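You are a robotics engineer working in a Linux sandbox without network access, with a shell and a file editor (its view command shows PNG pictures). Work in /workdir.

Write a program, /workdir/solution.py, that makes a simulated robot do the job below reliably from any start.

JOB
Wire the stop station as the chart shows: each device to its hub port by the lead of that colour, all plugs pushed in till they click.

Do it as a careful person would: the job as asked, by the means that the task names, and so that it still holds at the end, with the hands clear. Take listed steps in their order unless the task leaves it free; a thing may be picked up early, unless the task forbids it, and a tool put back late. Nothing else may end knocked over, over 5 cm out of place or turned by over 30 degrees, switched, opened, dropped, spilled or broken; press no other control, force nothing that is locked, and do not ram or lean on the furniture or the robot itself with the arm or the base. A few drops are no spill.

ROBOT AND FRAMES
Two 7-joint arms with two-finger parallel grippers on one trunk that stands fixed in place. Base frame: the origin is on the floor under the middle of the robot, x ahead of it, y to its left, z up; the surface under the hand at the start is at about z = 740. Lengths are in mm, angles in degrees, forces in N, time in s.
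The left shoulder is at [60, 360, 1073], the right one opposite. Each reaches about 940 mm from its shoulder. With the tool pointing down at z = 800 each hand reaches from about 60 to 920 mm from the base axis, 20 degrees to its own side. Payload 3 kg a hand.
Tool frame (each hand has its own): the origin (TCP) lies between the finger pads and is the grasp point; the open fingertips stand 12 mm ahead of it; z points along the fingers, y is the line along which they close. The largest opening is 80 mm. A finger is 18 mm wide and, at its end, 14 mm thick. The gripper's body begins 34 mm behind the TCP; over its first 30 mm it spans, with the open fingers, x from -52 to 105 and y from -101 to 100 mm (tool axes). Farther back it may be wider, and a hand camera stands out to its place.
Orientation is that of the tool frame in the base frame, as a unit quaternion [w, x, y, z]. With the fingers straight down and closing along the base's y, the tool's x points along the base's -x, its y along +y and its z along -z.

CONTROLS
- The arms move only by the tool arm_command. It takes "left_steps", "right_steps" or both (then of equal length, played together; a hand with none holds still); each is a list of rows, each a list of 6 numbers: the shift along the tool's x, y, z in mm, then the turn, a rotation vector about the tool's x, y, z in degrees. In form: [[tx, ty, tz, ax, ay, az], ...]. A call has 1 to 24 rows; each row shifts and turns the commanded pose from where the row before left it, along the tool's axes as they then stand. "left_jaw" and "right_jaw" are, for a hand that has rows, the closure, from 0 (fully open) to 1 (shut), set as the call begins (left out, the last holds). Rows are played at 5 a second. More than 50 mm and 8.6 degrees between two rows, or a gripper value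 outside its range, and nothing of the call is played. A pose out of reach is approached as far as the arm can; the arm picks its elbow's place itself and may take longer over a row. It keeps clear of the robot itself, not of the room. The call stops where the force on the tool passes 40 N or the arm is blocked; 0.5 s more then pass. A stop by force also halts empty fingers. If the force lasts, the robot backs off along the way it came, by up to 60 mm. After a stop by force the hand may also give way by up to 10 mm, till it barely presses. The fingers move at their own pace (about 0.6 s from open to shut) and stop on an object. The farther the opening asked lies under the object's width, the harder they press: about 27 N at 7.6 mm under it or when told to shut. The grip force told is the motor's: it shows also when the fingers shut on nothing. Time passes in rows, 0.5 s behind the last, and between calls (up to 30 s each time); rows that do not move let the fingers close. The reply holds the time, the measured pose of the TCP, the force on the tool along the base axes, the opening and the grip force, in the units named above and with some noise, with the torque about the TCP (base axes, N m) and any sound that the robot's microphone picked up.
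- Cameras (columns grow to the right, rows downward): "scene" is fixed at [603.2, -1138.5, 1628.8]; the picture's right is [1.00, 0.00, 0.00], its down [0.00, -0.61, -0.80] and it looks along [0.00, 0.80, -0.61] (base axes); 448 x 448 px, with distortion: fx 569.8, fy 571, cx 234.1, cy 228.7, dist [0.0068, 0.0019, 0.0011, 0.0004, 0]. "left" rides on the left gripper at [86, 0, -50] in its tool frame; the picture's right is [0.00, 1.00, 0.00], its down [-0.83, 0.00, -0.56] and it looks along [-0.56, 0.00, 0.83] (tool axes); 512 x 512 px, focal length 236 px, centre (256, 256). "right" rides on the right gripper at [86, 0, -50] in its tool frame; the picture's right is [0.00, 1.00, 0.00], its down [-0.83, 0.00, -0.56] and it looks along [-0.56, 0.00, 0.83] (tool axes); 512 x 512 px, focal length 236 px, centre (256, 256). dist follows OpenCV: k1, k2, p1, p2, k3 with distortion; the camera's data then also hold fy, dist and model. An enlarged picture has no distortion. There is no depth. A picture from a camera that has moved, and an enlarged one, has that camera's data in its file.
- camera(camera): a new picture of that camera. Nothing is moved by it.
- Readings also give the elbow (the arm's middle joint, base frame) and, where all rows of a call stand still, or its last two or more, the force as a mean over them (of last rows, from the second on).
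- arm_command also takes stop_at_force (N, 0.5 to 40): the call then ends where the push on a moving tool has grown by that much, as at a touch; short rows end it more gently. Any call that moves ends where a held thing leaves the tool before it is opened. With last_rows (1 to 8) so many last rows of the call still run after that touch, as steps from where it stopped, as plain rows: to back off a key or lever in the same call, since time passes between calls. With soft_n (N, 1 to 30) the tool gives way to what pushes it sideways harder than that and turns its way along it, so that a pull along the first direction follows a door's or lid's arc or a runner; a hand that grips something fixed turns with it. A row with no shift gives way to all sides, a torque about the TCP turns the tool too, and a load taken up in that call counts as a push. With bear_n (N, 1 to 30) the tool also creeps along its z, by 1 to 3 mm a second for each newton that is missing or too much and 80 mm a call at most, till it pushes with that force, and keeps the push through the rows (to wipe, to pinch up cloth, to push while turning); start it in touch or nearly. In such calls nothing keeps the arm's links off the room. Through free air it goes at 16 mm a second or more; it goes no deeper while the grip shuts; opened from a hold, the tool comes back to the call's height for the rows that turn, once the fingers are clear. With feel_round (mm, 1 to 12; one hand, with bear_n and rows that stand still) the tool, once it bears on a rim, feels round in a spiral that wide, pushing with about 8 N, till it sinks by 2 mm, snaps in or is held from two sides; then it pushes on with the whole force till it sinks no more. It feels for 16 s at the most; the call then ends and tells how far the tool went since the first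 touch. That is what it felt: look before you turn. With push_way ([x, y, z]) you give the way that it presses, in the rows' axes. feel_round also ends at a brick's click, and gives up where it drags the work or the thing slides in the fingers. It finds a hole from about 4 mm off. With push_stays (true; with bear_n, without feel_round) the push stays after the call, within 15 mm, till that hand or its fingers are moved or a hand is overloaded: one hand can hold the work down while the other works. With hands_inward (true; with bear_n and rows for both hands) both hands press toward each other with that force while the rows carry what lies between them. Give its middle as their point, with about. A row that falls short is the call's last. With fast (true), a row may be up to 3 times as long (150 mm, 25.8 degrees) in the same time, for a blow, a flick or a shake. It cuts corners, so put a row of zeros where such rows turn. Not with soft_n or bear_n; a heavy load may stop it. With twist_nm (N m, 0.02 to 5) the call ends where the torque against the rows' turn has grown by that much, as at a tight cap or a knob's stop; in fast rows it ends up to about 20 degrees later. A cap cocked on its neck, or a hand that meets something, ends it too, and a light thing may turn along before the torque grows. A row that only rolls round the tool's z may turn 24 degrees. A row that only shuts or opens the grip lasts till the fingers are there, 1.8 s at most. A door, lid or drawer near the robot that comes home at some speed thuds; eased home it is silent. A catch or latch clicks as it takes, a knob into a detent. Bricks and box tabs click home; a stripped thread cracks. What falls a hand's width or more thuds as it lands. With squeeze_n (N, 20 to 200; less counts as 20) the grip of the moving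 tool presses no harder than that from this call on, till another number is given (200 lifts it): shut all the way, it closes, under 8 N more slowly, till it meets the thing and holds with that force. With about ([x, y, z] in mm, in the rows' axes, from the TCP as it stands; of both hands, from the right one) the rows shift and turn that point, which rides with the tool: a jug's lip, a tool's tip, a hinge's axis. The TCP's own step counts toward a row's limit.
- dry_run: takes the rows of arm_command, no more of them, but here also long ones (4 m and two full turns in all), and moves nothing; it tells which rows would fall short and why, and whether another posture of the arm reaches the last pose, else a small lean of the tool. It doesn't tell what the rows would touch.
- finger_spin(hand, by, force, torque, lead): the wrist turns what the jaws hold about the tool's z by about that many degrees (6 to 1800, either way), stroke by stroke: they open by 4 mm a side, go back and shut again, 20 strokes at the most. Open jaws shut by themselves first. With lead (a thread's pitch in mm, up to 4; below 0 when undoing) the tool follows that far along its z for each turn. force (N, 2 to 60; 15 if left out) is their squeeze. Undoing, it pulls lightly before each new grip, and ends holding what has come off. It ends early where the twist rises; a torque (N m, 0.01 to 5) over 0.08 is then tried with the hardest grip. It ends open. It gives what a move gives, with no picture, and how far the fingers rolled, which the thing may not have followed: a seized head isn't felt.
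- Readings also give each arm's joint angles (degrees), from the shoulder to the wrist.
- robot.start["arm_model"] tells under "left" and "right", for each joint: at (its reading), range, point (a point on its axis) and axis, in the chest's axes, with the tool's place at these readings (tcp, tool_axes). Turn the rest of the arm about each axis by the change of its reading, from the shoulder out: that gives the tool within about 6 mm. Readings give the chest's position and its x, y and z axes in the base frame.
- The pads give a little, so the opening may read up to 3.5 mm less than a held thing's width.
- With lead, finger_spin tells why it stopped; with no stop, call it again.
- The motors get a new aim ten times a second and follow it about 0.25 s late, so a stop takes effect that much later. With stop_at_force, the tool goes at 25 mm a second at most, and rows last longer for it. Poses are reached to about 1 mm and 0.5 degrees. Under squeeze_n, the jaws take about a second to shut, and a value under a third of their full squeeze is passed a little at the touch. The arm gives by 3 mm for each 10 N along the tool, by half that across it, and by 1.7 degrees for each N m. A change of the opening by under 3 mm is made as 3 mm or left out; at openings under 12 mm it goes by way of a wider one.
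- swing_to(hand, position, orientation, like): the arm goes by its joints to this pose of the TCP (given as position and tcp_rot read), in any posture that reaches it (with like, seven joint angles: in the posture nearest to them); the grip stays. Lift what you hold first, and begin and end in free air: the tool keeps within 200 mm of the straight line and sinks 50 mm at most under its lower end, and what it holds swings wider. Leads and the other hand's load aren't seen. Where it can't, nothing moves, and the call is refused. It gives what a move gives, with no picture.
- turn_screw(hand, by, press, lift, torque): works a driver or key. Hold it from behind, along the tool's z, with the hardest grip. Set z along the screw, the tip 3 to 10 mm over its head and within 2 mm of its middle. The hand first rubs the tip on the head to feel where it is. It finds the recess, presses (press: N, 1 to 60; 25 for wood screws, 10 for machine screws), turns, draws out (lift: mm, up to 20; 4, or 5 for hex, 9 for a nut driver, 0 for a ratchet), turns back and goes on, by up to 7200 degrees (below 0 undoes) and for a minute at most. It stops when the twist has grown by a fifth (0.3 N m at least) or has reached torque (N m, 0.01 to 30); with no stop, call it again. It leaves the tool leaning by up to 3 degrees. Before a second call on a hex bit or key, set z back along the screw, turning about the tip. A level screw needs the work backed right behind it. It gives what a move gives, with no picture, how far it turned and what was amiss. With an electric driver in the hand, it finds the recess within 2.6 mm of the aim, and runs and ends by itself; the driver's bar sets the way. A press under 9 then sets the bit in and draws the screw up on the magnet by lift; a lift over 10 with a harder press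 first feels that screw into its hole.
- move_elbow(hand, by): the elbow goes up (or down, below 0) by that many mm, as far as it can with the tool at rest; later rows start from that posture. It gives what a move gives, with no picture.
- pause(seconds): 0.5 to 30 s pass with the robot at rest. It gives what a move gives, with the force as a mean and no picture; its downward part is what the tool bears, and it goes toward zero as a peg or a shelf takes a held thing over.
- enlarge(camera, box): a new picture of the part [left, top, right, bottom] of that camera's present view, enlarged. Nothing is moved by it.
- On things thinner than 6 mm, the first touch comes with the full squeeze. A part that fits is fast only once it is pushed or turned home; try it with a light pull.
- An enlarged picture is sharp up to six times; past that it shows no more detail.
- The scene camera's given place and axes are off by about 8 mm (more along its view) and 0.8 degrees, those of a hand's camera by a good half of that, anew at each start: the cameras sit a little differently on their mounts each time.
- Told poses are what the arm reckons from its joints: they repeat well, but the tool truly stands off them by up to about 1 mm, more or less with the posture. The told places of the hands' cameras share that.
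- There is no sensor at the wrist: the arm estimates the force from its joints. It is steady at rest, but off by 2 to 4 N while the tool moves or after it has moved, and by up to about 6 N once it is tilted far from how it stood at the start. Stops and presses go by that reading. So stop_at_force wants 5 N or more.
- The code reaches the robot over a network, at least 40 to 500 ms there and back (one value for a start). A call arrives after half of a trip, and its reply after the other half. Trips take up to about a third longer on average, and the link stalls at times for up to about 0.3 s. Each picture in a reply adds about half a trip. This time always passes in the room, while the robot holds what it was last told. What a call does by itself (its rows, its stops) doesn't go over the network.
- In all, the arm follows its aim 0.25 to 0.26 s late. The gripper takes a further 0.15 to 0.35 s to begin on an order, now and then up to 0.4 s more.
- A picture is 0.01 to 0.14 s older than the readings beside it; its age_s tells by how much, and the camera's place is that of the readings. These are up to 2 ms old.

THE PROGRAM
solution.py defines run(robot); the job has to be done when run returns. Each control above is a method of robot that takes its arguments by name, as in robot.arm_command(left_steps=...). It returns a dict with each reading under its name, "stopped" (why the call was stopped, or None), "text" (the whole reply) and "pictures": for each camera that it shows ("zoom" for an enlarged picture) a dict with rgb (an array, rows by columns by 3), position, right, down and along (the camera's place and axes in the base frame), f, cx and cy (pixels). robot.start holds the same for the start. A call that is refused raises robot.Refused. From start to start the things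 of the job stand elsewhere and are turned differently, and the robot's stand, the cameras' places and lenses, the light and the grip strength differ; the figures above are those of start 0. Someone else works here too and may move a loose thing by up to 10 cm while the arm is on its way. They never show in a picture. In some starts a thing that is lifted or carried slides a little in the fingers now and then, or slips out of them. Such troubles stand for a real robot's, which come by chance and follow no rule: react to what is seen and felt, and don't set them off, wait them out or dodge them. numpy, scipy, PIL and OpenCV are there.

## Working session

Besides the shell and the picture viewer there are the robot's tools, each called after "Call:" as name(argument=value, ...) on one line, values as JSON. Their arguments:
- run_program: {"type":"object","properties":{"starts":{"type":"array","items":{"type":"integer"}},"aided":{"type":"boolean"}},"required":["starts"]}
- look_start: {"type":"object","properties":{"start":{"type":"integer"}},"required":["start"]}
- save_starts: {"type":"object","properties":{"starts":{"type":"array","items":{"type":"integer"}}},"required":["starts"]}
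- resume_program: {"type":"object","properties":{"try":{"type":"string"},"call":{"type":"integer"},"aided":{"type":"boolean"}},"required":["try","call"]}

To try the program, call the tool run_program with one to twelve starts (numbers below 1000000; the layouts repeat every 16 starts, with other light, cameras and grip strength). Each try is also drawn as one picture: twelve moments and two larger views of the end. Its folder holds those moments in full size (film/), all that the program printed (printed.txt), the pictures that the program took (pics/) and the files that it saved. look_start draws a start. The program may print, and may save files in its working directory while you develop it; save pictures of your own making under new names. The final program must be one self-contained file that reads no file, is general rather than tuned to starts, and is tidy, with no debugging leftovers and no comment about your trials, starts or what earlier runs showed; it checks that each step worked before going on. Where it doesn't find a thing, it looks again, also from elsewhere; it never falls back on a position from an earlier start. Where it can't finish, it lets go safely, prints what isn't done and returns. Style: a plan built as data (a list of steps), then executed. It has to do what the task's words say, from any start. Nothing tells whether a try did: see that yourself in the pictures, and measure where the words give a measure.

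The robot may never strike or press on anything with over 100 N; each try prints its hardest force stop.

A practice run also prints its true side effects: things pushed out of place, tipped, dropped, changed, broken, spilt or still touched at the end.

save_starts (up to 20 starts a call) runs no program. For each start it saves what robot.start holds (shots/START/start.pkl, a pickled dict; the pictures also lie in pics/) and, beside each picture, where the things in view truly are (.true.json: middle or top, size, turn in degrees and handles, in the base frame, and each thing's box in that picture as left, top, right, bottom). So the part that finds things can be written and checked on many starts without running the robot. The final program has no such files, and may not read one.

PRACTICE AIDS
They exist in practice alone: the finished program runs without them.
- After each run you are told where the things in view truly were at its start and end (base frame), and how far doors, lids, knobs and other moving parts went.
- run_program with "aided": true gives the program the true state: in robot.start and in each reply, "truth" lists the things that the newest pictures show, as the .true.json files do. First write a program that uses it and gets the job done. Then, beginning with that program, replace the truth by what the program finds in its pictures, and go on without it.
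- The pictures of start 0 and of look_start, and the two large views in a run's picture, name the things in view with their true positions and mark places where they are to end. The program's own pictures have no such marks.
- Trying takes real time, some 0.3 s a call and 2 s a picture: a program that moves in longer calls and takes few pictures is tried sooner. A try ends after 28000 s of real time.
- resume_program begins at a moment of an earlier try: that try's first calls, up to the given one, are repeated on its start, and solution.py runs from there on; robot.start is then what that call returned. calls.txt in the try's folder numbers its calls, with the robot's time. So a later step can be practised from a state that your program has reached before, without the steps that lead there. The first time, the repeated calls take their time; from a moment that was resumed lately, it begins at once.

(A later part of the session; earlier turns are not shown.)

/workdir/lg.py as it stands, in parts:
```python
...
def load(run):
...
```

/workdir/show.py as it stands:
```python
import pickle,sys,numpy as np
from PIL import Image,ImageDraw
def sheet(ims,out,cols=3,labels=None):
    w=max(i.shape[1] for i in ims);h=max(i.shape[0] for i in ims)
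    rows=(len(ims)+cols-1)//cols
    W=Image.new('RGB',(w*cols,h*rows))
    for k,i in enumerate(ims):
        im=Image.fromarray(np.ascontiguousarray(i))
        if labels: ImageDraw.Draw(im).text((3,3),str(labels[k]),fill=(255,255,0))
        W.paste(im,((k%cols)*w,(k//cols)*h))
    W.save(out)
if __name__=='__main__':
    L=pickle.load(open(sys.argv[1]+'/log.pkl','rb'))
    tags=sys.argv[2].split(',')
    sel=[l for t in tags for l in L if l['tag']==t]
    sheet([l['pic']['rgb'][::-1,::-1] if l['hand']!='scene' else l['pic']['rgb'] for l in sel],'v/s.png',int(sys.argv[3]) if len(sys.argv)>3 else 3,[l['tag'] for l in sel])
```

Call:
run_program(starts=[400,401,402,403,404,405,406,407,408,409,410,411])

```text
start 400: the program ran to its end; ended at 1127 s after 460 calls; force stops 0; side effects: none; picture: runs/056_start400/film.png
truly, at the start (base frame, mm): yellow lead middle [609.0, -226.0, 743.0]; yellow plug middle [724.0, -191.0, 747.0], turned -86.0 degrees; yellow plug middle [728.0, -243.0, 747.0], turned -86.0 degrees; green lead middle [442.0, 309.0, 743.0]; green plug middle [555.0, 351.0, 747.0], turned -82.0 degrees; green plug middle [562.0, 299.0, 747.0], turned -82.0 degrees; red lead middle [630.0, -397.0, 743.0]; red plug middle [748.0, -374.0, 747.0], turned -91.0 degrees; red plug middle [747.0, -426.0, 747.0], turned -91.0 degrees; blue lead middle [528.0, -24.0, 743.0]; blue plug middle [607.0, 67.0, 747.0], turned -54.0 degrees; blue plug middle [638.0, 25.0, 747.0], turned -53.0 degrees; white lead middle [607.0, 101.0, 743.0]; white plug middle [708.0, 100.0, 747.0], turned -79.0 degrees; white plug middle [718.0, 49.0, 747.0], turned -79.0 degrees
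truly, at the end (base frame, mm): yellow lead middle [649.0, 163.0, 767.0]; yellow plug middle [727.0, 275.0, 785.0], turned -89.0 degrees; yellow plug middle [726.0, 75.0, 785.0], turned 89.0 degrees; green lead middle [624.0, 102.0, 766.0]; green plug middle [727.0, 200.0, 785.0], turned -90.0 degrees; green plug middle [726.0, -5.0, 785.0], turned 92.0 degrees; red lead middle [633.0, -11.0, 768.0]; red plug middle [727.0, 115.0, 785.0], turned 88.0 degrees; red plug middle [726.0, -130.0, 786.0], turned -90.0 degrees; blue lead middle [634.0, -86.0, 759.0]; blue plug middle [727.0, -205.0, 785.0], turned -90.0 degrees; blue plug middle [727.0, 35.0, 785.0], turned 91.0 degrees; white lead middle [644.0, -156.0, 766.0]; white plug middle [727.0, -45.0, 785.0], turned 90.0 degrees; white plug middle [726.0, -280.0, 785.0], turned -90.0 degrees; wiring chart middle [1062.0, 119.0, 873.0], turned -73.0 degrees
Trouble: the white plug does not click in.
All leads are plugged in as the chart shows.

start 401: the program ran to its end; ended at 754 s after 348 calls; force stops 0; side effects: none; picture: runs/056_start401/film.png
truly, at the start (base frame, mm): yellow lead middle [452.0, -189.0, 743.0]; yellow plug middle [544.0, -111.0, 747.0], turned -62.0 degrees; yellow plug middle [569.0, -157.0, 747.0], turned -62.0 degrees; green lead middle [598.0, 397.0, 743.0]; green plug middle [716.0, 373.0, 747.0], turned -114.0 degrees; green plug middle [695.0, 325.0, 747.0], turned -114.0 degrees; red lead middle [576.0, -282.0, 743.0]; red plug middle [688.0, -237.0, 747.0], turned -81.0 degrees; red plug middle [697.0, -289.0, 747.0], turned -81.0 degrees; blue lead middle [510.0, 27.0, 743.0]; blue plug middle [620.0, 77.0, 747.0], turned -78.0 degrees;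 blue plug middle [630.0, 26.0, 747.0], turned -78.0 degrees; white lead middle [597.0, 246.0, 743.0]; white plug middle [716.0, 265.0, 747.0], turned -93.0 degrees; white plug middle [713.0, 213.0, 747.0], turned -93.0 degrees
truly, at the end (base frame, mm): yellow lead middle [620.0, 179.0, 787.0]; yellow plug middle [726.0, 76.0, 786.0], turned -92.0 degrees; yellow plug middle [727.0, 275.0, 785.0], turned 90.0 degrees; green lead middle [625.0, 95.0, 763.0]; green plug middle [727.0, -5.0, 785.0], turned 90.0 degrees; green plug middle [727.0, 200.0, 785.0], turned -90.0 degrees; red lead middle [632.0, -12.0, 765.0]; red plug middle [727.0, 115.0, 785.0], turned 90.0 degrees; red plug middle [727.0, -130.0, 785.0], turned -90.0 degrees; blue lead middle [633.0, -89.0, 760.0]; blue plug middle [727.0, 35.0, 785.0], turned 90.0 degrees; blue plug middle [727.0, -205.0, 785.0], turned -90.0 degrees; white lead middle [647.0, -151.0, 777.0]; white plug middle [727.0, -45.0, 785.0], turned 90.0 degrees; white plug middle [726.0, -280.0, 785.0], turned -93.0 degrees; wiring chart middle [1054.0, -118.0, 873.0], turned -81.0 degrees
All leads are plugged in as the chart shows.

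start 402: the program ran to its end; ended at 805 s after 353 calls; force stops 0; side effects: none; picture: runs/056_start402/film.png
truly, at the start (base frame, mm): yellow lead middle [516.0, 15.0, 747.0]; yellow plug middle [640.0, 13.0, 748.0], turned -103.0 degrees; yellow plug middle [620.0, -42.0, 750.0], turned -104.0 degrees; green lead middle [472.0, 472.0, 743.0]; green plug middle [593.0, 475.0, 747.0], turned -101.0 degrees; green plug middle [583.0, 424.0, 747.0], turned -101.0 degrees; red lead middle [609.0, -75.0, 743.0]; red plug middle [723.0, -115.0, 747.0], turned -125.0 degrees; red plug middle [693.0, -158.0, 747.0], turned -125.0 degrees; blue lead middle [542.0, 40.0, 743.0]; blue plug middle [625.0, 127.0, 747.0], turned -59.0 degrees; blue plug middle [655.0, 84.0, 747.0], turned -55.0 degrees; white lead middle [610.0, 318.0, 743.0]; white plug middle [696.0, 403.0, 747.0], turned -58.0 degrees; white plug middle [724.0, 358.0, 747.0], turned -58.0 degrees
truly, at the end (base frame, mm): yellow lead middle [623.0, 281.0, 765.0]; yellow plug middle [727.0, 375.0, 785.0], turned -90.0 degrees; yellow plug middle [727.0, 175.0, 785.0], turned 89.0 degrees; green lead middle [625.0, 193.0, 765.0]; green plug middle [727.0, 95.0, 785.0], turned 90.0 degrees; green plug middle [727.0, 300.0, 785.0], turned -90.0 degrees; red lead middle [635.0, 91.0, 767.0]; red plug middle [727.0, -30.0, 785.0], turned 90.0 degrees; red plug middle [727.0, 215.0, 785.0], turned -91.0 degrees; blue lead middle [632.0, 11.0, 763.0]; blue plug middle [727.0, 135.0, 785.0], turned 90.0 degrees; blue plug middle [727.0, -105.0, 785.0], turned -90.0 degrees; white lead middle [633.0, -63.0, 764.0]; white plug middle [727.0, -180.0, 785.0], turned 90.0 degrees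; white plug middle [727.0, 55.0, 785.0], turned -90.0 degrees; wiring chart middle [1039.0, 198.0, 873.0], turned -108.0 degrees
All leads are plugged in as the chart shows.

start 403: the program ran to its end; ended at 821 s after 369 calls; force stops 0; side effects: none; picture: runs/056_start403/film.png
truly, at the start (base frame, mm): yellow lead middle [568.0, -183.0, 743.0]; yellow plug middle [673.0, -124.0, 747.0], turned -74.0 degrees; yellow plug middle [688.0, -174.0, 747.0], turned -74.0 degrees; green lead middle [475.0, 270.0, 743.0]; green plug middle [595.0, 285.0, 747.0], turned -95.0 degrees; green plug middle [591.0, 234.0, 747.0], turned -95.0 degrees; red lead middle [576.0, -320.0, 743.0]; red plug middle [671.0, -246.0, 747.0], turned -65.0 degrees; red plug middle [693.0, -293.0, 747.0], turned -65.0 degrees; blue lead middle [599.0, -28.0, 743.0]; blue plug middle [708.0, 22.0, 747.0], turned -78.0 degrees; blue plug middle [719.0, -29.0, 747.0], turned -78.0 degrees; white lead middle [602.0, 136.0, 743.0]; white plug middle [722.0, 125.0, 747.0], turned -108.0 degrees; white plug middle [706.0, 75.0, 747.0], turned -108.0 degrees
truly, at the end (base frame, mm): yellow lead middle [624.0, 118.0, 764.0]; yellow plug middle [727.0, 225.0, 785.0], turned 90.0 degrees; yellow plug middle [726.0, 25.0, 785.0], turned -91.0 degrees; green lead middle [624.0, 53.0, 765.0]; green plug middle [726.0, 150.0, 785.0], turned -90.0 degrees; green plug middle [726.0, -55.0, 785.0], turned 92.0 degrees; red lead middle [634.0, -54.0, 767.0]; red plug middle [726.0, 65.0, 785.0], turned -88.0 degrees; red plug middle [727.0, -180.0, 785.0], turned 90.0 degrees; blue lead middle [645.0, -124.0, 768.0]; blue plug middle [726.0, -255.0, 785.0],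 turned -90.0 degrees; blue plug middle [727.0, -15.0, 785.0], turned 90.0 degrees; white lead middle [630.0, -217.0, 782.0]; white plug middle [727.0, -330.0, 785.0], turned 90.0 degrees; white plug middle [726.0, -95.0, 786.0], turned -89.0 degrees
All leads are plugged in as the chart shows.

start 404: the program ran to its end; ended at 1009 s after 484 calls; force stops 1, the hardest at 46 N; side effects: none; picture: runs/056_start404/film.png
truly, at the start (base frame, mm): yellow lead middle [501.0, -167.0, 743.0]; yellow plug middle [620.0, -188.0, 747.0], turned -112.0 degrees; yellow plug middle [600.0, -236.0, 747.0], turned -112.0 degrees; green lead middle [566.0, 315.0, 743.0]; green plug middle [650.0, 399.0, 747.0], turned -58.0 degrees; green plug middle [680.0, 358.0, 747.0], turned -58.0 degrees; red lead middle [487.0, -253.0, 743.0]; red plug middle [601.0, -292.0, 747.0], turned -122.0 degrees; red plug middle [574.0, -337.0, 747.0], turned -122.0 degrees; blue lead middle [591.0, -3.0, 743.0]; blue plug middle [711.0, 11.0, 747.0], turned -96.0 degrees; blue plug middle [705.0, -41.0, 747.0], turned -96.0 degrees; white lead middle [516.0, 254.0, 747.0]; white plug middle [625.0, 210.0, 747.0], turned 72.0 degrees; white plug middle [593.0, 172.0, 748.0], turned 37.0 degrees
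truly, at the end (base frame, mm): yellow lead middle [633.0, 183.0, 763.0]; yellow plug middle [727.0, 275.0, 785.0], turned -90.0 degrees; yellow plug middle [727.0, 75.0, 785.0], turned 88.0 degrees; green lead middle [624.0, 102.0, 766.0]; green plug middle [727.0, 200.0, 785.0], turned -90.0 degrees; green plug middle [727.0, -5.0, 785.0], turned 90.0 degrees; red lead middle [651.0, -14.0, 768.0]; red plug middle [726.0, 114.0, 785.0], turned -88.0 degrees; red plug middle [727.0, -130.0, 785.0], turned 89.0 degrees; blue lead middle [631.0, -91.0, 777.0]; blue plug middle [727.0, -205.0, 785.0], turned 89.0 degrees; blue plug middle [727.0, 35.0, 785.0], turned -90.0 degrees; white lead middle [635.0, -164.0, 772.0]; white plug middle [727.0, -280.0, 785.0], turned -102.0 degrees; white plug middle [727.0, -45.0, 785.0], turned 90.0 degrees; wiring chart middle [1019.0, 88.0, 873.0], turned -103.0 degrees
Trouble: the hanging white plug is not seen at rest.
Trouble: the white lead was missed.
Trouble: stopped in row 17 (left hand): the force on the tool passed its limit at 46 N (the readings are from after the stop); the commanded pose is now the measured one.
All leads are plugged in as the chart shows.

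start 405: the program ran to its end; ended at 895 s after 438 calls; force stops 0; side effects: none; picture: runs/056_start405/film.png
truly, at the start (base frame, mm): yellow lead middle [471.0, -118.0, 743.0]; yellow plug middle [591.0, -127.0, 747.0], turned -107.0 degrees; yellow plug middle [576.0, -177.0, 747.0], turned -107.0 degrees; green lead middle [453.0, 253.0, 743.0]; green plug middle [573.0, 265.0, 747.0], turned -97.0 degrees; green plug middle [567.0, 213.0, 747.0], turned -97.0 degrees; red lead middle [568.0, -248.0, 743.0]; red plug middle [680.0, -290.0, 747.0], turned -123.0 degrees; red plug middle [652.0, -334.0, 747.0], turned -123.0 degrees; blue lead middle [513.0, 33.0, 743.0]; blue plug middle [621.0, -20.0, 747.0], turned -129.0 degrees; blue plug middle [588.0, -60.0, 747.0], turned -129.0 degrees; white lead middle [502.0, 135.0, 743.0]; white plug middle [620.0, 158.0, 747.0], turned -91.0 degrees; white plug middle [619.0, 106.0, 747.0], turned -91.0 degrees
truly, at the end (base frame, mm): yellow lead middle [649.0, 134.0, 777.0]; yellow plug middle [727.0, 225.0, 785.0], turned -86.0 degrees; yellow plug middle [727.0, 25.0, 785.0], turned -90.0 degrees; green lead middle [624.0, 53.0, 763.0]; green plug middle [727.0, 150.0, 785.0], turned -89.0 degrees; green plug middle [727.0, -55.0, 785.0], turned 90.0 degrees; red lead middle [633.0, -63.0, 765.0]; red plug middle [727.0, 65.0, 785.0], turned 92.0 degrees; red plug middle [727.0, -180.0, 785.0], turned -90.0 degrees; blue lead middle [633.0, -137.0, 763.0]; blue plug middle [727.0, -255.0, 785.0], turned 90.0 degrees; blue plug middle [727.0, -15.0, 785.0], turned -89.0 degrees; white lead middle [629.0, -210.0, 767.0]; white plug middle [726.0, -95.0, 785.0], turned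 -89.0 degrees; white plug middle [727.0, -330.0, 785.0], turned 91.0 degrees; wiring chart middle [998.0, -99.0, 873.0], turned -75.0 degrees
Trouble: the yellow lead was missed.
Trouble: stopped in row 16 (right hand): the force on the tool changed by as much as was asked; the commanded pose now lies on the row's line, as far along as the tool got.
All leads are plugged in as the chart shows.

start 406: the program ran to its end; ended at 896 s after 378 calls; force stops 0; side effects: none; picture: runs/056_start406/film.png
truly, at the start (base frame, mm): yellow lead middle [487.0, -214.0, 743.0]; yellow plug middle [605.0, -190.0, 747.0], turned -91.0 degrees; yellow plug middle [604.0, -242.0, 747.0], turned -91.0 degrees; green lead middle [620.0, 398.0, 743.0]; green plug middle [740.0, 379.0, 747.0], turned -111.0 degrees; green plug middle [721.0, 331.0, 747.0], turned -111.0 degrees; red lead middle [596.0, -331.0, 743.0]; red plug middle [714.0, -305.0, 747.0], turned -90.0 degrees; red plug middle [714.0, -357.0, 747.0], turned -90.0 degrees; blue lead middle [601.0, 19.0, 743.0]; blue plug middle [721.0, 17.0, 747.0], turned -104.0 degrees; blue plug middle [709.0, -34.0, 747.0], turned -104.0 degrees; white lead middle [559.0, 182.0, 743.0]; white plug middle [679.0, 166.0, 747.0], turned -110.0 degrees; white plug middle [662.0, 117.0, 747.0], turned -110.0 degrees
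truly, at the end (base frame, mm): yellow lead middle [624.0, 171.0, 763.0]; yellow plug middle [727.0, 275.0, 785.0], turned 90.0 degrees; yellow plug middle [727.0, 75.0, 785.0], turned -90.0 degrees; green lead middle [624.0, 103.0, 766.0]; green plug middle [727.0, 200.0, 785.0], turned -89.0 degrees; green plug middle [727.0, -5.0, 785.0], turned 91.0 degrees; red lead middle [653.0, 2.0, 784.0]; red plug middle [727.0, 115.0, 785.0], turned -90.0 degrees; red plug middle [727.0, -130.0, 785.0], turned 90.0 degrees; blue lead middle [650.0, -84.0, 770.0]; blue plug middle [726.0, -205.0, 786.0], turned 89.0 degrees; blue plug middle [726.0, 35.0, 785.0], turned -88.0 degrees; white lead middle [631.0, -156.0, 764.0]; white plug middle [726.0, -45.0, 785.0], turned -89.0 degrees; white plug middle [726.0, -280.0, 785.0], turned 92.0 degrees; wiring chart middle [1016.0, -31.0, 873.0], turned -73.0 degrees
Trouble: the red lead does not lie as it did.
All leads are plugged in as the chart shows.

start 407: the program ran to its end; ended at 767 s after 341 calls; force stops 0; side effects: none; picture: runs/056_start407/film.png
truly, at the start (base frame, mm): yellow lead middle [490.0, -97.0, 743.0]; yellow plug middle [610.0, -86.0, 747.0], turned -97.0 degrees; yellow plug middle [603.0, -137.0, 747.0], turned -97.0 degrees; green lead middle [502.0, 263.0, 743.0]; green plug middle [601.0, 333.0, 747.0], turned -67.0 degrees; green plug middle [619.0, 286.0, 748.0], turned -65.0 degrees; red lead middle [550.0, -347.0, 743.0]; red plug middle [671.0, -349.0, 747.0], turned -103.0 degrees; red plug middle [659.0, -399.0, 747.0], turned -103.0 degrees; blue lead middle [578.0, 131.0, 743.0]; blue plug middle [695.0, 103.0, 747.0], turned -116.0 degrees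; blue plug middle [672.0, 56.0, 747.0], turned -116.0 degrees; white lead middle [603.0, 220.0, 744.0]; white plug middle [722.0, 208.0, 747.0], turned -109.0 degrees; white plug middle [707.0, 158.0, 747.0], turned -109.0 degrees
truly, at the end (base frame, mm): yellow lead middle [637.0, 163.0, 778.0]; yellow plug middle [727.0, 275.0, 785.0], turned -89.0 degrees; yellow plug middle [727.0, 75.0, 785.0], turned 90.0 degrees; green lead middle [623.0, 102.0, 767.0]; green plug middle [727.0, 200.0, 785.0], turned -90.0 degrees; green plug middle [726.0, -5.0, 785.0], turned 92.0 degrees; red lead middle [633.0, -12.0, 767.0]; red plug middle [727.0, 115.0, 785.0], turned 89.0 degrees; red plug middle [726.0, -130.0, 785.0], turned -90.0 degrees; blue lead middle [635.0, -92.0, 760.0]; blue plug middle [727.0, -205.0, 785.0], turned 89.0 degrees; blue plug middle [727.0, 35.0, 785.0], turned -90.0 degrees; white lead middle [639.0, -147.0, 768.0]; white plug middle [726.0, -280.0, 785.0], turned 89.0 degrees; white plug middle [727.0, -45.0, 785.0], turned -90.0 degrees
All leads are plugged in as the chart shows.

start 408: the program ran to its end; ended at 674 s after 308 calls; force stops 0; side effects: none; picture: runs/056_start408/film.png
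truly, at the start (base frame, mm): yellow lead middle [467.0, -164.0, 743.0]; yellow plug middle [550.0, -77.0, 747.0], turned -56.0 degrees; yellow plug middle [579.0, -120.0, 747.0], turned -56.0 degrees; green lead middle [449.0, 373.0, 743.0]; green plug middle [559.0, 323.0, 747.0], turned -127.0 degrees; green plug middle [528.0, 282.0, 747.0], turned -127.0 degrees; red lead middle [594.0, -237.0, 743.0]; red plug middle [711.0, -209.0, 747.0], turned -89.0 degrees; red plug middle [712.0, -261.0, 747.0], turned -89.0 degrees; blue lead middle [534.0, 31.0, 743.0]; blue plug middle [614.0, 121.0, 747.0], turned -55.0 degrees; blue plug middle [644.0, 78.0, 747.0], turned -54.0 degrees; white lead middle [495.0, 182.0, 743.0]; white plug middle [604.0, 234.0, 747.0], turned -77.0 degrees; white plug middle [616.0, 183.0, 747.0], turned -77.0 degrees
truly, at the end (base frame, mm): yellow lead middle [620.0, 178.0, 786.0]; yellow plug middle [727.0, 75.0, 785.0], turned -91.0 degrees; yellow plug middle [727.0, 275.0, 785.0], turned 90.0 degrees; green lead middle [625.0, 95.0, 764.0]; green plug middle [726.0, -5.0, 785.0], turned 90.0 degrees; green plug middle [726.0, 200.0, 786.0], turned -90.0 degrees; red lead middle [632.0, -11.0, 765.0]; red plug middle [727.0, 115.0, 785.0], turned 88.0 degrees; red plug middle [727.0, -130.0, 785.0], turned -90.0 degrees; blue lead middle [632.0, -89.0, 763.0]; blue plug middle [726.0, 35.0, 785.0], turned 88.0 degrees; blue plug middle [726.0, -205.0, 785.0], turned -91.0 degrees; white lead middle [629.0, -166.0, 767.0]; white plug middle [727.0, -45.0, 785.0], turned 89.0 degrees; white plug middle [726.0, -280.0, 785.0], turned -91.0 degrees
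All leads are plugged in as the chart shows.

start 409: the program ran to its end; ended at 690 s after 321 calls; force stops 0; side effects: none; picture: runs/056_start409/film.png
truly, at the start (base frame, mm): yellow lead middle [622.0, -119.0, 743.0]; yellow plug middle [729.0, -62.0, 747.0], turned -74.0 degrees; yellow plug middle [743.0, -112.0, 747.0], turned -74.0 degrees; green lead middle [474.0, 316.0, 743.0]; green plug middle [578.0, 378.0, 747.0], turned -72.0 degrees; green plug middle [594.0, 328.0, 747.0], turned -72.0 degrees; red lead middle [628.0, -366.0, 743.0]; red plug middle [715.0, -282.0, 747.0], turned -58.0 degrees; red plug middle [742.0, -326.0, 747.0], turned -58.0 degrees; blue lead middle [545.0, 102.0, 743.0]; blue plug middle [654.0, 153.0, 747.0], turned -78.0 degrees; blue plug middle [665.0, 103.0, 747.0], turned -78.0 degrees; white lead middle [552.0, 210.0, 743.0]; white plug middle [668.0, 243.0, 747.0], turned -86.0 degrees; white plug middle [671.0, 192.0, 747.0], turned -86.0 degrees
truly, at the end (base frame, mm): yellow lead middle [673.0, 220.0, 765.0]; yellow plug middle [777.0, 325.0, 785.0], turned 90.0 degrees; yellow plug middle [777.0, 125.0, 785.0], turned -90.0 degrees; green lead middle [675.0, 155.0, 765.0]; green plug middle [777.0, 250.0, 785.0], turned -90.0 degrees; green plug middle [777.0, 45.0, 785.0], turned 90.0 degrees; red lead middle [684.0, 43.0, 764.0]; red plug middle [776.0, -80.0, 785.0], turned -91.0 degrees; red plug middle [777.0, 165.0, 785.0], turned 90.0 degrees; blue lead middle [699.0, -26.0, 772.0]; blue plug middle [777.0, 85.0, 785.0], turned -89.0 degrees; blue plug middle [777.0, -155.0, 785.0], turned 90.0 degrees; white lead middle [683.0, -118.0, 777.0]; white plug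 middle [777.0, -230.0, 785.0], turned 90.0 degrees; white plug middle [777.0, 5.0, 785.0], turned -90.0 degrees; wiring chart middle [1080.0, 114.0, 873.0], turned -109.0 degrees
All leads are plugged in as the chart shows.

start 410: the program ran to its end; ended at 738 s after 324 calls; force stops 0; side effects: none; picture: runs/056_start410/film.png
truly, at the start (base frame, mm): yellow lead middle [417.0, -81.0, 743.0]; yellow plug middle [536.0, -101.0, 747.0], turned -112.0 degrees; yellow plug middle [516.0, -149.0, 747.0], turned -112.0 degrees; green lead middle [571.0, 263.0, 743.0]; green plug middle [654.0, 352.0, 747.0], turned -55.0 degrees; green plug middle [683.0, 309.0, 747.0], turned -55.0 degrees; red lead middle [626.0, -447.0, 743.0]; red plug middle [734.0, -393.0, 747.0], turned -76.0 degrees; red plug middle [746.0, -443.0, 747.0], turned -76.0 degrees; blue lead middle [567.0, 44.0, 743.0]; blue plug middle [673.0, 89.0, 747.0], turned -70.0 degrees; blue plug middle [691.0, 40.0, 747.0], turned -70.0 degrees; white lead middle [406.0, 101.0, 742.0]; white plug middle [526.0, 94.0, 747.0], turned -106.0 degrees; white plug middle [512.0, 44.0, 747.0], turned -106.0 degrees
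truly, at the end (base frame, mm): yellow lead middle [622.0, 130.0, 764.0]; yellow plug middle [727.0, 225.0, 785.0], turned -90.0 degrees; yellow plug middle [727.0, 25.0, 785.0], turned 90.0 degrees; green lead middle [624.0, 52.0, 766.0]; green plug middle [727.0, 150.0, 785.0], turned -90.0 degrees; green plug middle [726.0, -55.0, 785.0], turned 92.0 degrees; red lead middle [633.0, -61.0, 767.0]; red plug middle [727.0, 65.0, 785.0], turned 90.0 degrees; red plug middle [726.0, -180.0, 785.0], turned -90.0 degrees; blue lead middle [635.0, -134.0, 763.0]; blue plug middle [727.0, -15.0, 785.0], turned 89.0 degrees; blue plug middle [727.0, -255.0, 785.0], turned -91.0 degrees; white lead middle [629.0, -210.0, 764.0]; white plug middle [727.0, -95.0, 785.0], turned -90.0 degrees; white plug middle [727.0, -330.0, 785.0], turned 89.0 degrees
All leads are plugged in as the chart shows.

start 411: the program ran to its end; ended at 808 s after 357 calls; force stops 0; side effects: none; picture: runs/056_start411/film.png
truly, at the start (base frame, mm): yellow lead middle [528.0, -32.0, 743.0]; yellow plug middle [641.0, -74.0, 747.0], turned -123.0 degrees; yellow plug middle [613.0, -117.0, 747.0], turned -123.0 degrees; green lead middle [688.0, 422.0, 743.0]; green plug middle [809.0, 417.0, 747.0], turned -104.0 degrees; green plug middle [796.0, 367.0, 747.0], turned -104.0 degrees; red lead middle [650.0, -295.0, 743.0]; red plug middle [747.0, -224.0, 747.0], turned -66.0 degrees; red plug middle [768.0, -271.0, 747.0], turned -66.0 degrees; blue lead middle [617.0, 94.0, 743.0]; blue plug middle [731.0, 134.0, 747.0], turned -83.0 degrees; blue plug middle [737.0, 82.0, 747.0], turned -83.0 degrees; white lead middle [556.0, 284.0, 743.0]; white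 plug middle [670.0, 244.0, 747.0], turned -122.0 degrees; white plug middle [642.0, 200.0, 747.0], turned -122.0 degrees
truly, at the end (base frame, mm): yellow lead middle [673.0, 172.0, 770.0]; yellow plug middle [777.0, 75.0, 785.0], turned 90.0 degrees; yellow plug middle [777.0, 275.0, 785.0], turned -90.0 degrees; green lead middle [674.0, 103.0, 765.0]; green plug middle [776.0, 200.0, 785.0], turned -89.0 degrees; green plug middle [777.0, -5.0, 785.0], turned 91.0 degrees; red lead middle [683.0, -3.0, 769.0]; red plug middle [777.0, -130.0, 785.0], turned -90.0 degrees; red plug middle [777.0, 115.0, 785.0], turned 91.0 degrees; blue lead middle [682.0, -81.0, 764.0]; blue plug middle [777.0, 35.0, 785.0], turned -90.0 degrees; blue plug middle [777.0, -205.0, 785.0], turned 91.0 degrees; white lead middle [684.0, -166.0, 765.0]; white plug middle [777.0, -280.0, 785.0], turned 90.0 degrees; white plug middle [777.0, -45.0, 785.0], turned -91.0 degrees; wiring chart middle [1103.0, -70.0, 873.0], turned -72.0 degrees
All leads are plugged in as the chart shows.
```

View /workdir/runs/056_start404/film.png

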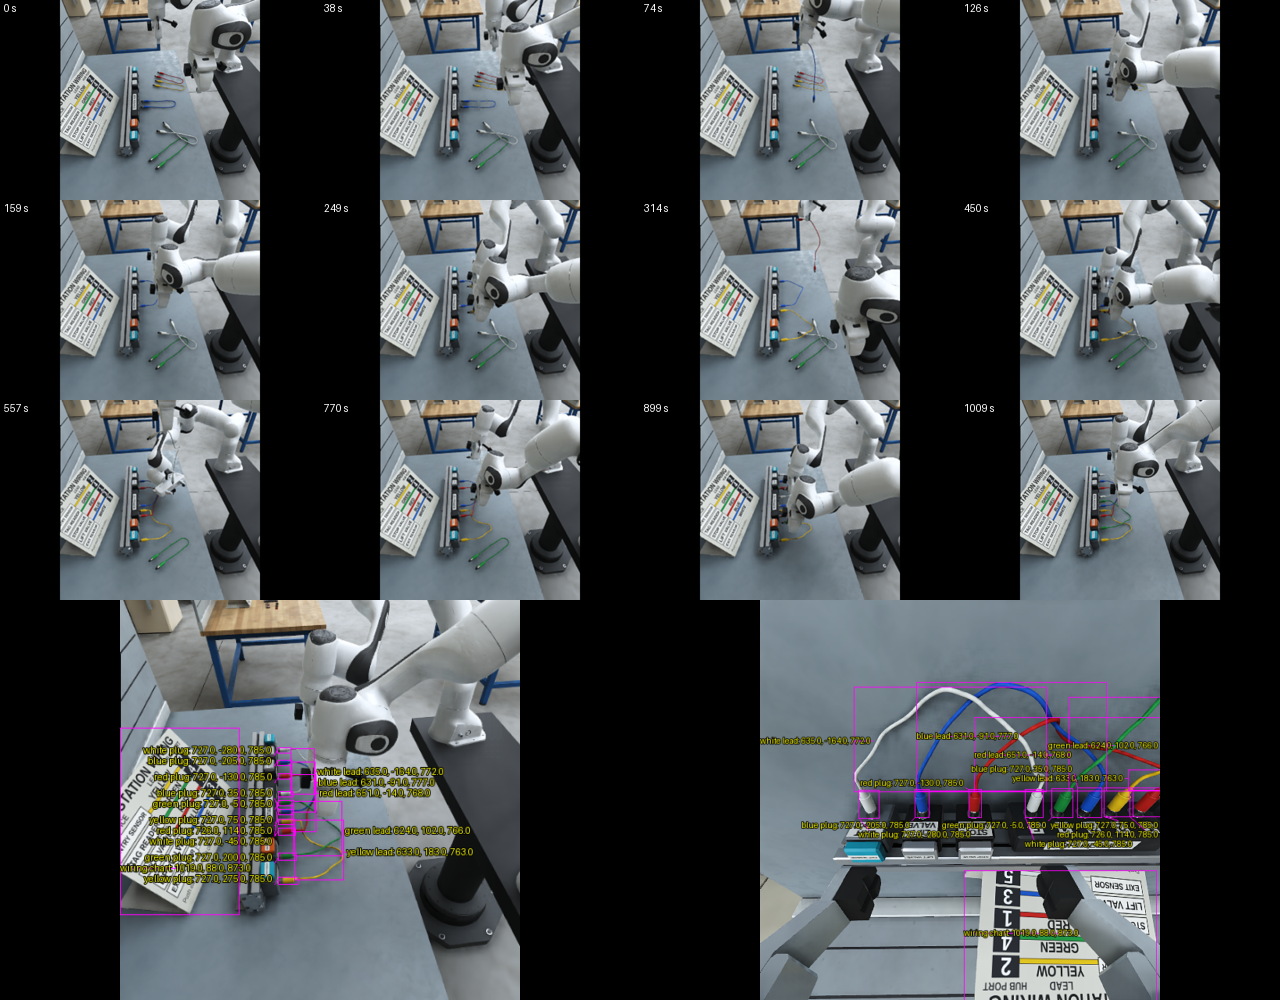

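```bash
cd /workdir && ls runs/056_start404 runs/056_start404/film | head -40; ls runs/056_start404/pics | wc -l; cat runs/056_start404/printed.txt; head -5 runs/056_start404/calls.txt | cut -c1-300; grep -n -i "stop\|thud\|pop" runs/056_start404/calls.txt | cut -c1-260 | head -50; cat tr.sh sh.py
```

```text
runs/056_start404:
calls.txt
film
film.png
pics
printed.txt
solution.py

runs/056_start404/film:
00_0s.png
01_38s.png
02_74s.png
03_126s.png
04_159s.png
05_249s.png
06_314s.png
07_450s.png
08_557s.png
09_770s.png
10_899s.png
11_1009s.png
318
Trouble: the hanging white plug is not seen at rest.
Trouble: the white lead was missed.
Trouble: stopped in row 17 (left hand): the force on the tool passed its limit at 46 N (the readings are from after the stop); the commanded pose is now the measured one.
All leads are plugged in as the chart shows.
1 1.2 s arm_command
2 1.3 s camera
3 1.5 s camera
4 5.1 s swing_to
5 9.2 s swing_to
tr_ () 
{ 
    awk -v a=$2 -v b=$3 '/^[0-9]+ /{n=$1} n>=a && n<=b' runs/$1/trace.txt | grep -v 'enlarge\|FIT\|camera' | cut -c1-${4:-170}
}
import pickle,sys,numpy as np
from show import sheet
ims=[];labs=[]
cols=4
for a in sys.argv[1:]:
    if a.startswith('c='): cols=int(a[2:]); continue
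    run,ns=a.split(':')
    L=pickle.load(open('runs/%s_start%s/log.pkl'%tuple(run.split('.')),'rb'))
    for n in ns.split(','):
        sel=[l for l in L if str(l['n'])==n] if n.isdigit() else ([L[int(n)]] if n[0]=='-' else [l for l in L if n in l['tag']])
        for l in sel:
            ims.append(l['pic']['rgb'][::-1,::-1] if l['hand']!='scene' else l['pic']['rgb']); labs.append(run+' '+l['tag']+' '+l['hand'])
sheet(ims,'v/s.png',cols,labs)
```

```bash
cd /workdir && awk '$2>480 && $2<800' runs/056_start404/calls.txt | awk '{printf "%s:%s:%s ", $1,$2,substr($4,1,3)}' | fold -w 200; echo; ls runs/056_start404/pics | tr '\n' ' ' | fold -w 200; cat show.py
```

```text
227:480.7:arm 228:482.9:arm 229:484.1:arm 230:501.1:arm 231:502.1:arm 232:506.6:arm 233:510.4:arm 234:518.0:pau 235:519.2:arm 236:519.3:enl 237:523.4:arm 238:523.5:enl 239:526.0:pau 240:526.1:enl 241:
528.7:arm 242:528.8:enl 243:531.2:pau 244:531.3:enl 245:534.2:pau 246:534.3:enl 247:537.5:pau 248:537.6:enl 249:540.0:pau 250:540.1:enl 251:542.9:pau 252:543.0:enl 253:546.1:pau 254:546.2:enl 255:548.
5:pau 256:548.6:enl 257:551.4:pau 258:551.5:enl 259:554.6:pau 260:554.8:enl 261:557.0:pau 262:557.1:enl 263:559.9:pau 264:560.0:enl 265:563.1:pau 266:563.2:enl 267:565.5:pau 268:565.6:enl 269:568.3:pa
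u 270:568.4:enl 271:571.5:pau 272:571.6:enl 273:574.0:pau 274:574.1:enl 275:576.7:pau 276:576.8:enl 277:579.9:pau 278:585.0:arm 279:586.0:arm 280:589.8:arm 281:597.4:pau 282:598.6:arm 283:598.7:enl 28
4:602.3:arm 285:602.4:enl 286:604.7:pau 287:604.8:enl 288:607.5:pau 289:607.6:enl 290:610.7:pau 291:610.8:enl 292:613.1:pau 293:613.2:enl 294:616.3:arm 295:616.5:enl 296:619.0:pau 297:619.1:enl 298:62
1.9:pau 299:622.0:enl 300:625.2:pau 301:625.4:enl 302:629.0:arm 303:630.6:arm 304:634.6:arm 305:635.6:arm 306:638.6:arm 307:646.2:pau 308:647.4:arm 309:647.5:enl 310:650.0:arm 311:650.1:enl 312:652.5:
pau 313:652.7:enl 314:655.4:pau 315:655.5:enl 316:658.7:pau 317:658.8:enl 318:661.1:pau 319:661.2:enl 320:663.9:pau 321:664.0:enl 322:667.0:pau 323:667.1:enl 324:669.5:pau 325:669.6:enl 326:672.7:arm 
327:672.9:enl 328:675.2:pau 329:675.3:enl 330:678.0:pau 331:678.1:enl 332:681.3:pau 333:681.5:enl 334:683.8:pau 335:683.9:enl 336:686.5:pau 337:686.7:enl 338:689.9:arm 339:691.7:arm 340:697.0:arm 341:
699.4:arm 342:704.4:arm 343:719.0:arm 344:724.4:arm 345:726.0:arm 346:729.8:arm 347:737.4:pau 348:738.6:arm 349:738.7:enl 350:741.1:arm 351:741.2:enl 352:743.5:pau 353:743.6:enl 354:745.8:arm 355:745.
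9:enl 356:748.2:pau 357:748.3:enl 358:750.9:pau 359:751.1:enl 360:753.8:arm 361:755.7:arm 362:759.9:arm 363:769.8:arm 364:777.6:arm 365:777.7:enl 366:779.7:arm 367:779.8:enl 368:781.9:arm 369:786.6:ar
m 370:787.8:arm 371:789.2:arm 372:791.6:arm 373:792.5:arm 374:793.7:arm 375:793.8:enl 376:795.8:arm 
000_left.json 000_left.png 000_right.json 000_right.png 000_scene.json 000_scene.png 002_left.json 002_left.png 003_right.json 003_right.png 009_left.json 009_left.png 010_right.json 010_right.png 012
_left.json 012_left.png 013_right.json 013_right.png 015_left.json 015_left.png 016_right.json 016_right.png 020_left.json 020_left.png 021_right.json 021_right.png 025_left.json 025_left.png 026_righ
t.json 026_right.png 028_left.json 028_left.png 029_right.json 029_right.png 030_zoom.json 030_zoom.png 031_zoom.json 031_zoom.png 032_zoom.json 032_zoom.png 033_zoom.json 033_zoom.png 034_zoom.json 0
34_zoom.png 035_zoom.json 035_zoom.png 036_zoom.json 036_zoom.png 037_zoom.json 037_zoom.png 038_zoom.json 038_zoom.png 039_zoom.json 039_zoom.png 042_left.json 042_left.png 043_right.json 043_right.p
ng 044_zoom.json 044_zoom.png 045_zoom.json 045_zoom.png 048_left.json 048_left.png 049_right.json 049_right.png 055_left.json 055_left.png 069_zoom.json 069_zoom.png 071_zoom.json 071_zoom.png 074_zo
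om.json 074_zoom.png 076_zoom.json 076_zoom.png 079_zoom.json 079_zoom.png 081_zoom.json 081_zoom.png 089_zoom.json 089_zoom.png 092_zoom.json 092_zoom.png 101_zoom.json 101_zoom.png 110_left.json 110
_left.png 111_right.json 111_right.png 113_left.json 113_left.png 114_right.json 114_right.png 118_left.json 118_left.png 130_zoom.json 130_zoom.png 132_zoom.json 132_zoom.png 134_zoom.json 134_zoom.p
ng 136_zoom.json 136_zoom.png 139_zoom.json 139_zoom.png 141_zoom.json 141_zoom.png 143_zoom.json 143_zoom.png 145_zoom.json 145_zoom.png 153_zoom.json 153_zoom.png 155_zoom.json 155_zoom.png 164_zoom
.json 164_zoom.png 172_left.json 172_left.png 173_right.json 173_right.png 175_left.json 175_left.png 176_right.json 176_right.png 178_right.json 178_right.png 192_zoom.json 192_zoom.png 194_zoom.json
 194_zoom.png 196_zoom.json 196_zoom.png 198_zoom.json 198_zoom.png 200_zoom.json 200_zoom.png 202_zoom.json 202_zoom.png 205_zoom.json 205_zoom.png 217_zoom.json 217_zoom.png 220_zoom.json 220_zoom.p
ng 222_zoom.json 222_zoom.png 224_zoom.json 224_zoom.png 226_zoom.json 226_zoom.png 228_zoom.json 228_zoom.png 230_zoom.json 230_zoom.png 237_zoom.json 237_zoom.png 239_zoom.json 239_zoom.png 248_zoom
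.json 248_zoom.png 255_left.json 255_left.png 256_right.json 256_right.png 258_left.json 258_left.png 259_right.json 259_right.png 263_left.json 263_left.png 274_zoom.json 274_zoom.png 276_zoom.json 2
76_zoom.png 278_zoom.json 278_zoom.png 281_zoom.json 281_zoom.png 283_zoom.json 283_zoom.png 285_zoom.json 285_zoom.png 287_zoom.json 287_zoom.png 289_zoom.json 289_zoom.png 291_zoom.json 291_zoom.png
 293_zoom.json 293_zoom.png 295_zoom.json 295_zoom.png 297_zoom.json 297_zoom.png 299_zoom.json 299_zoom.png 302_zoom.json 302_zoom.png 304_zoom.json 304_zoom.png 306_zoom.json 306_zoom.png 308_zoom.j
son 308_zoom.png 310_zoom.json 310_zoom.png 312_zoom.json 312_zoom.png 314_zoom.json 314_zoom.png 316_zoom.json 316_zoom.png 324_zoom.json 324_zoom.png 326_zoom.json 326_zoom.png 328_zoom.json 328_zoo
m.png 330_zoom.json 330_zoom.png 332_zoom.json 332_zoom.png 334_zoom.json 334_zoom.png 336_zoom.json 336_zoom.png 338_zoom.json 338_zoom.png 341_zoom.json 341_zoom.png 343_zoom.json 343_zoom.png 351_z
oom.json 351_zoom.png 353_zoom.json 353_zoom.png 355_zoom.json 355_zoom.png 358_zoom.json 358_zoom.png 360_zoom.json 360_zoom.png 362_zoom.json 362_zoom.png 364_zoom.json 364_zoom.png 366_zoom.json 36
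6_zoom.png 368_zoom.json 368_zoom.png 370_zoom.json 370_zoom.png 372_zoom.json 372_zoom.png 374_zoom.json 374_zoom.png 376_zoom.json 376_zoom.png 378_zoom.json 378_zoom.png 380_zoom.json 380_zoom.png 
394_zoom.json 394_zoom.png 396_zoom.json 396_zoom.png 398_zoom.json 398_zoom.png 400_zoom.json 400_zoom.png 402_zoom.json 402_zoom.png 404_zoom.json 404_zoom.png 411_zoom.json 411_zoom.png 413_zoom.js
on 413_zoom.png 421_zoom.json 421_zoom.png 428_left.json 428_left.png 429_right.json 429_right.png 431_left.json 431_left.png 432_right.json 432_right.png 437_left.json 437_left.png 449_zoom.json 449_
zoom.png 451_zoom.json 451_zoom.png 453_zoom.json 453_zoom.png 455_zoom.json 455_zoom.png 457_zoom.json 457_zoom.png 459_zoom.json 459_zoom.png 466_zoom.json 466_zoom.png 468_zoom.json 468_zoom.png 47
6_zoom.json 476_zoom.png 483_left.json 483_left.png 484_right.json 484_right.png 533_left.json 533_left.png 534_right.json 534_right.png import pickle,sys,numpy as np
from PIL import Image,ImageDraw
def sheet(ims,out,cols=3,labels=None):
    w=max(i.shape[1] for i in ims);h=max(i.shape[0] for i in ims)
    rows=(len(ims)+cols-1)//cols
    W=Image.new('RGB',(w*cols,h*rows))
    for k,i in enumerate(ims):
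        im=Image.fromarray(np.ascontiguousarray(i))
        if labels: ImageDraw.Draw(im).text((3,3),str(labels[k]),fill=(255,255,0))
        W.paste(im,((k%cols)*w,(k//cols)*h))
    W.save(out)
if __name__=='__main__':
    L=pickle.load(open(sys.argv[1]+'/log.pkl','rb'))
    tags=sys.argv[2].split(',')
    sel=[l for t in tags for l in L if l['tag']==t]
    sheet([l['pic']['rgb'][::-1,::-1] if l['hand']!='scene' else l['pic']['rgb'] for l in sel],'v/s.png',int(sys.argv[3]) if len(sys.argv)>3 else 3,[l['tag'] for l in sel])
```

View /workdir/runs/056_start404/film/08_557s.png

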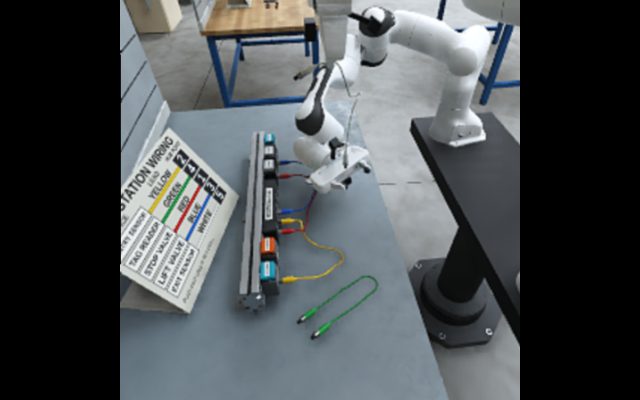

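```bash
cd /workdir && cat > pv.py <<'E'
import sys,glob,json,numpy as np
from PIL import Image
from show import sheet
run=sys.argv[1]; ims=[];labs=[]
for n in sys.argv[2].split(','):
    f=glob.glob('runs/%s/pics/%03d_*.png'%(run,int(n)))[0]
    im=Image.open(f).convert('RGB').resize((320,320)); j=json.load(open(f[:-3]+'json'))
    ims.append(np.array(im)[::-1,::-1]); labs.append(n+' '+str(np.round(j['position']).astype(int).tolist()))
sheet(ims,'v/s.png',int(sys.argv[3]) if len(sys.argv)>3 else 4,labs)
E
python3 pv.py 056_start404 263,274,276,278,281,289,302,310,324,332,338,343,351,358,372,378,380,394,400,404 5; cat runs/056_start404/pics/380_zoom.json
```

```text
{"position": [582.2, -79.0, 967.7], "right": [0.8647, 0.5019, 0.0224], "down": [0.4061, -0.6721, -0.6192], "along": [-0.2957, 0.5444, -0.785], "f": 465.6, "cx": 256.0, "cy": 317.0, "age_s": 0.099}
```

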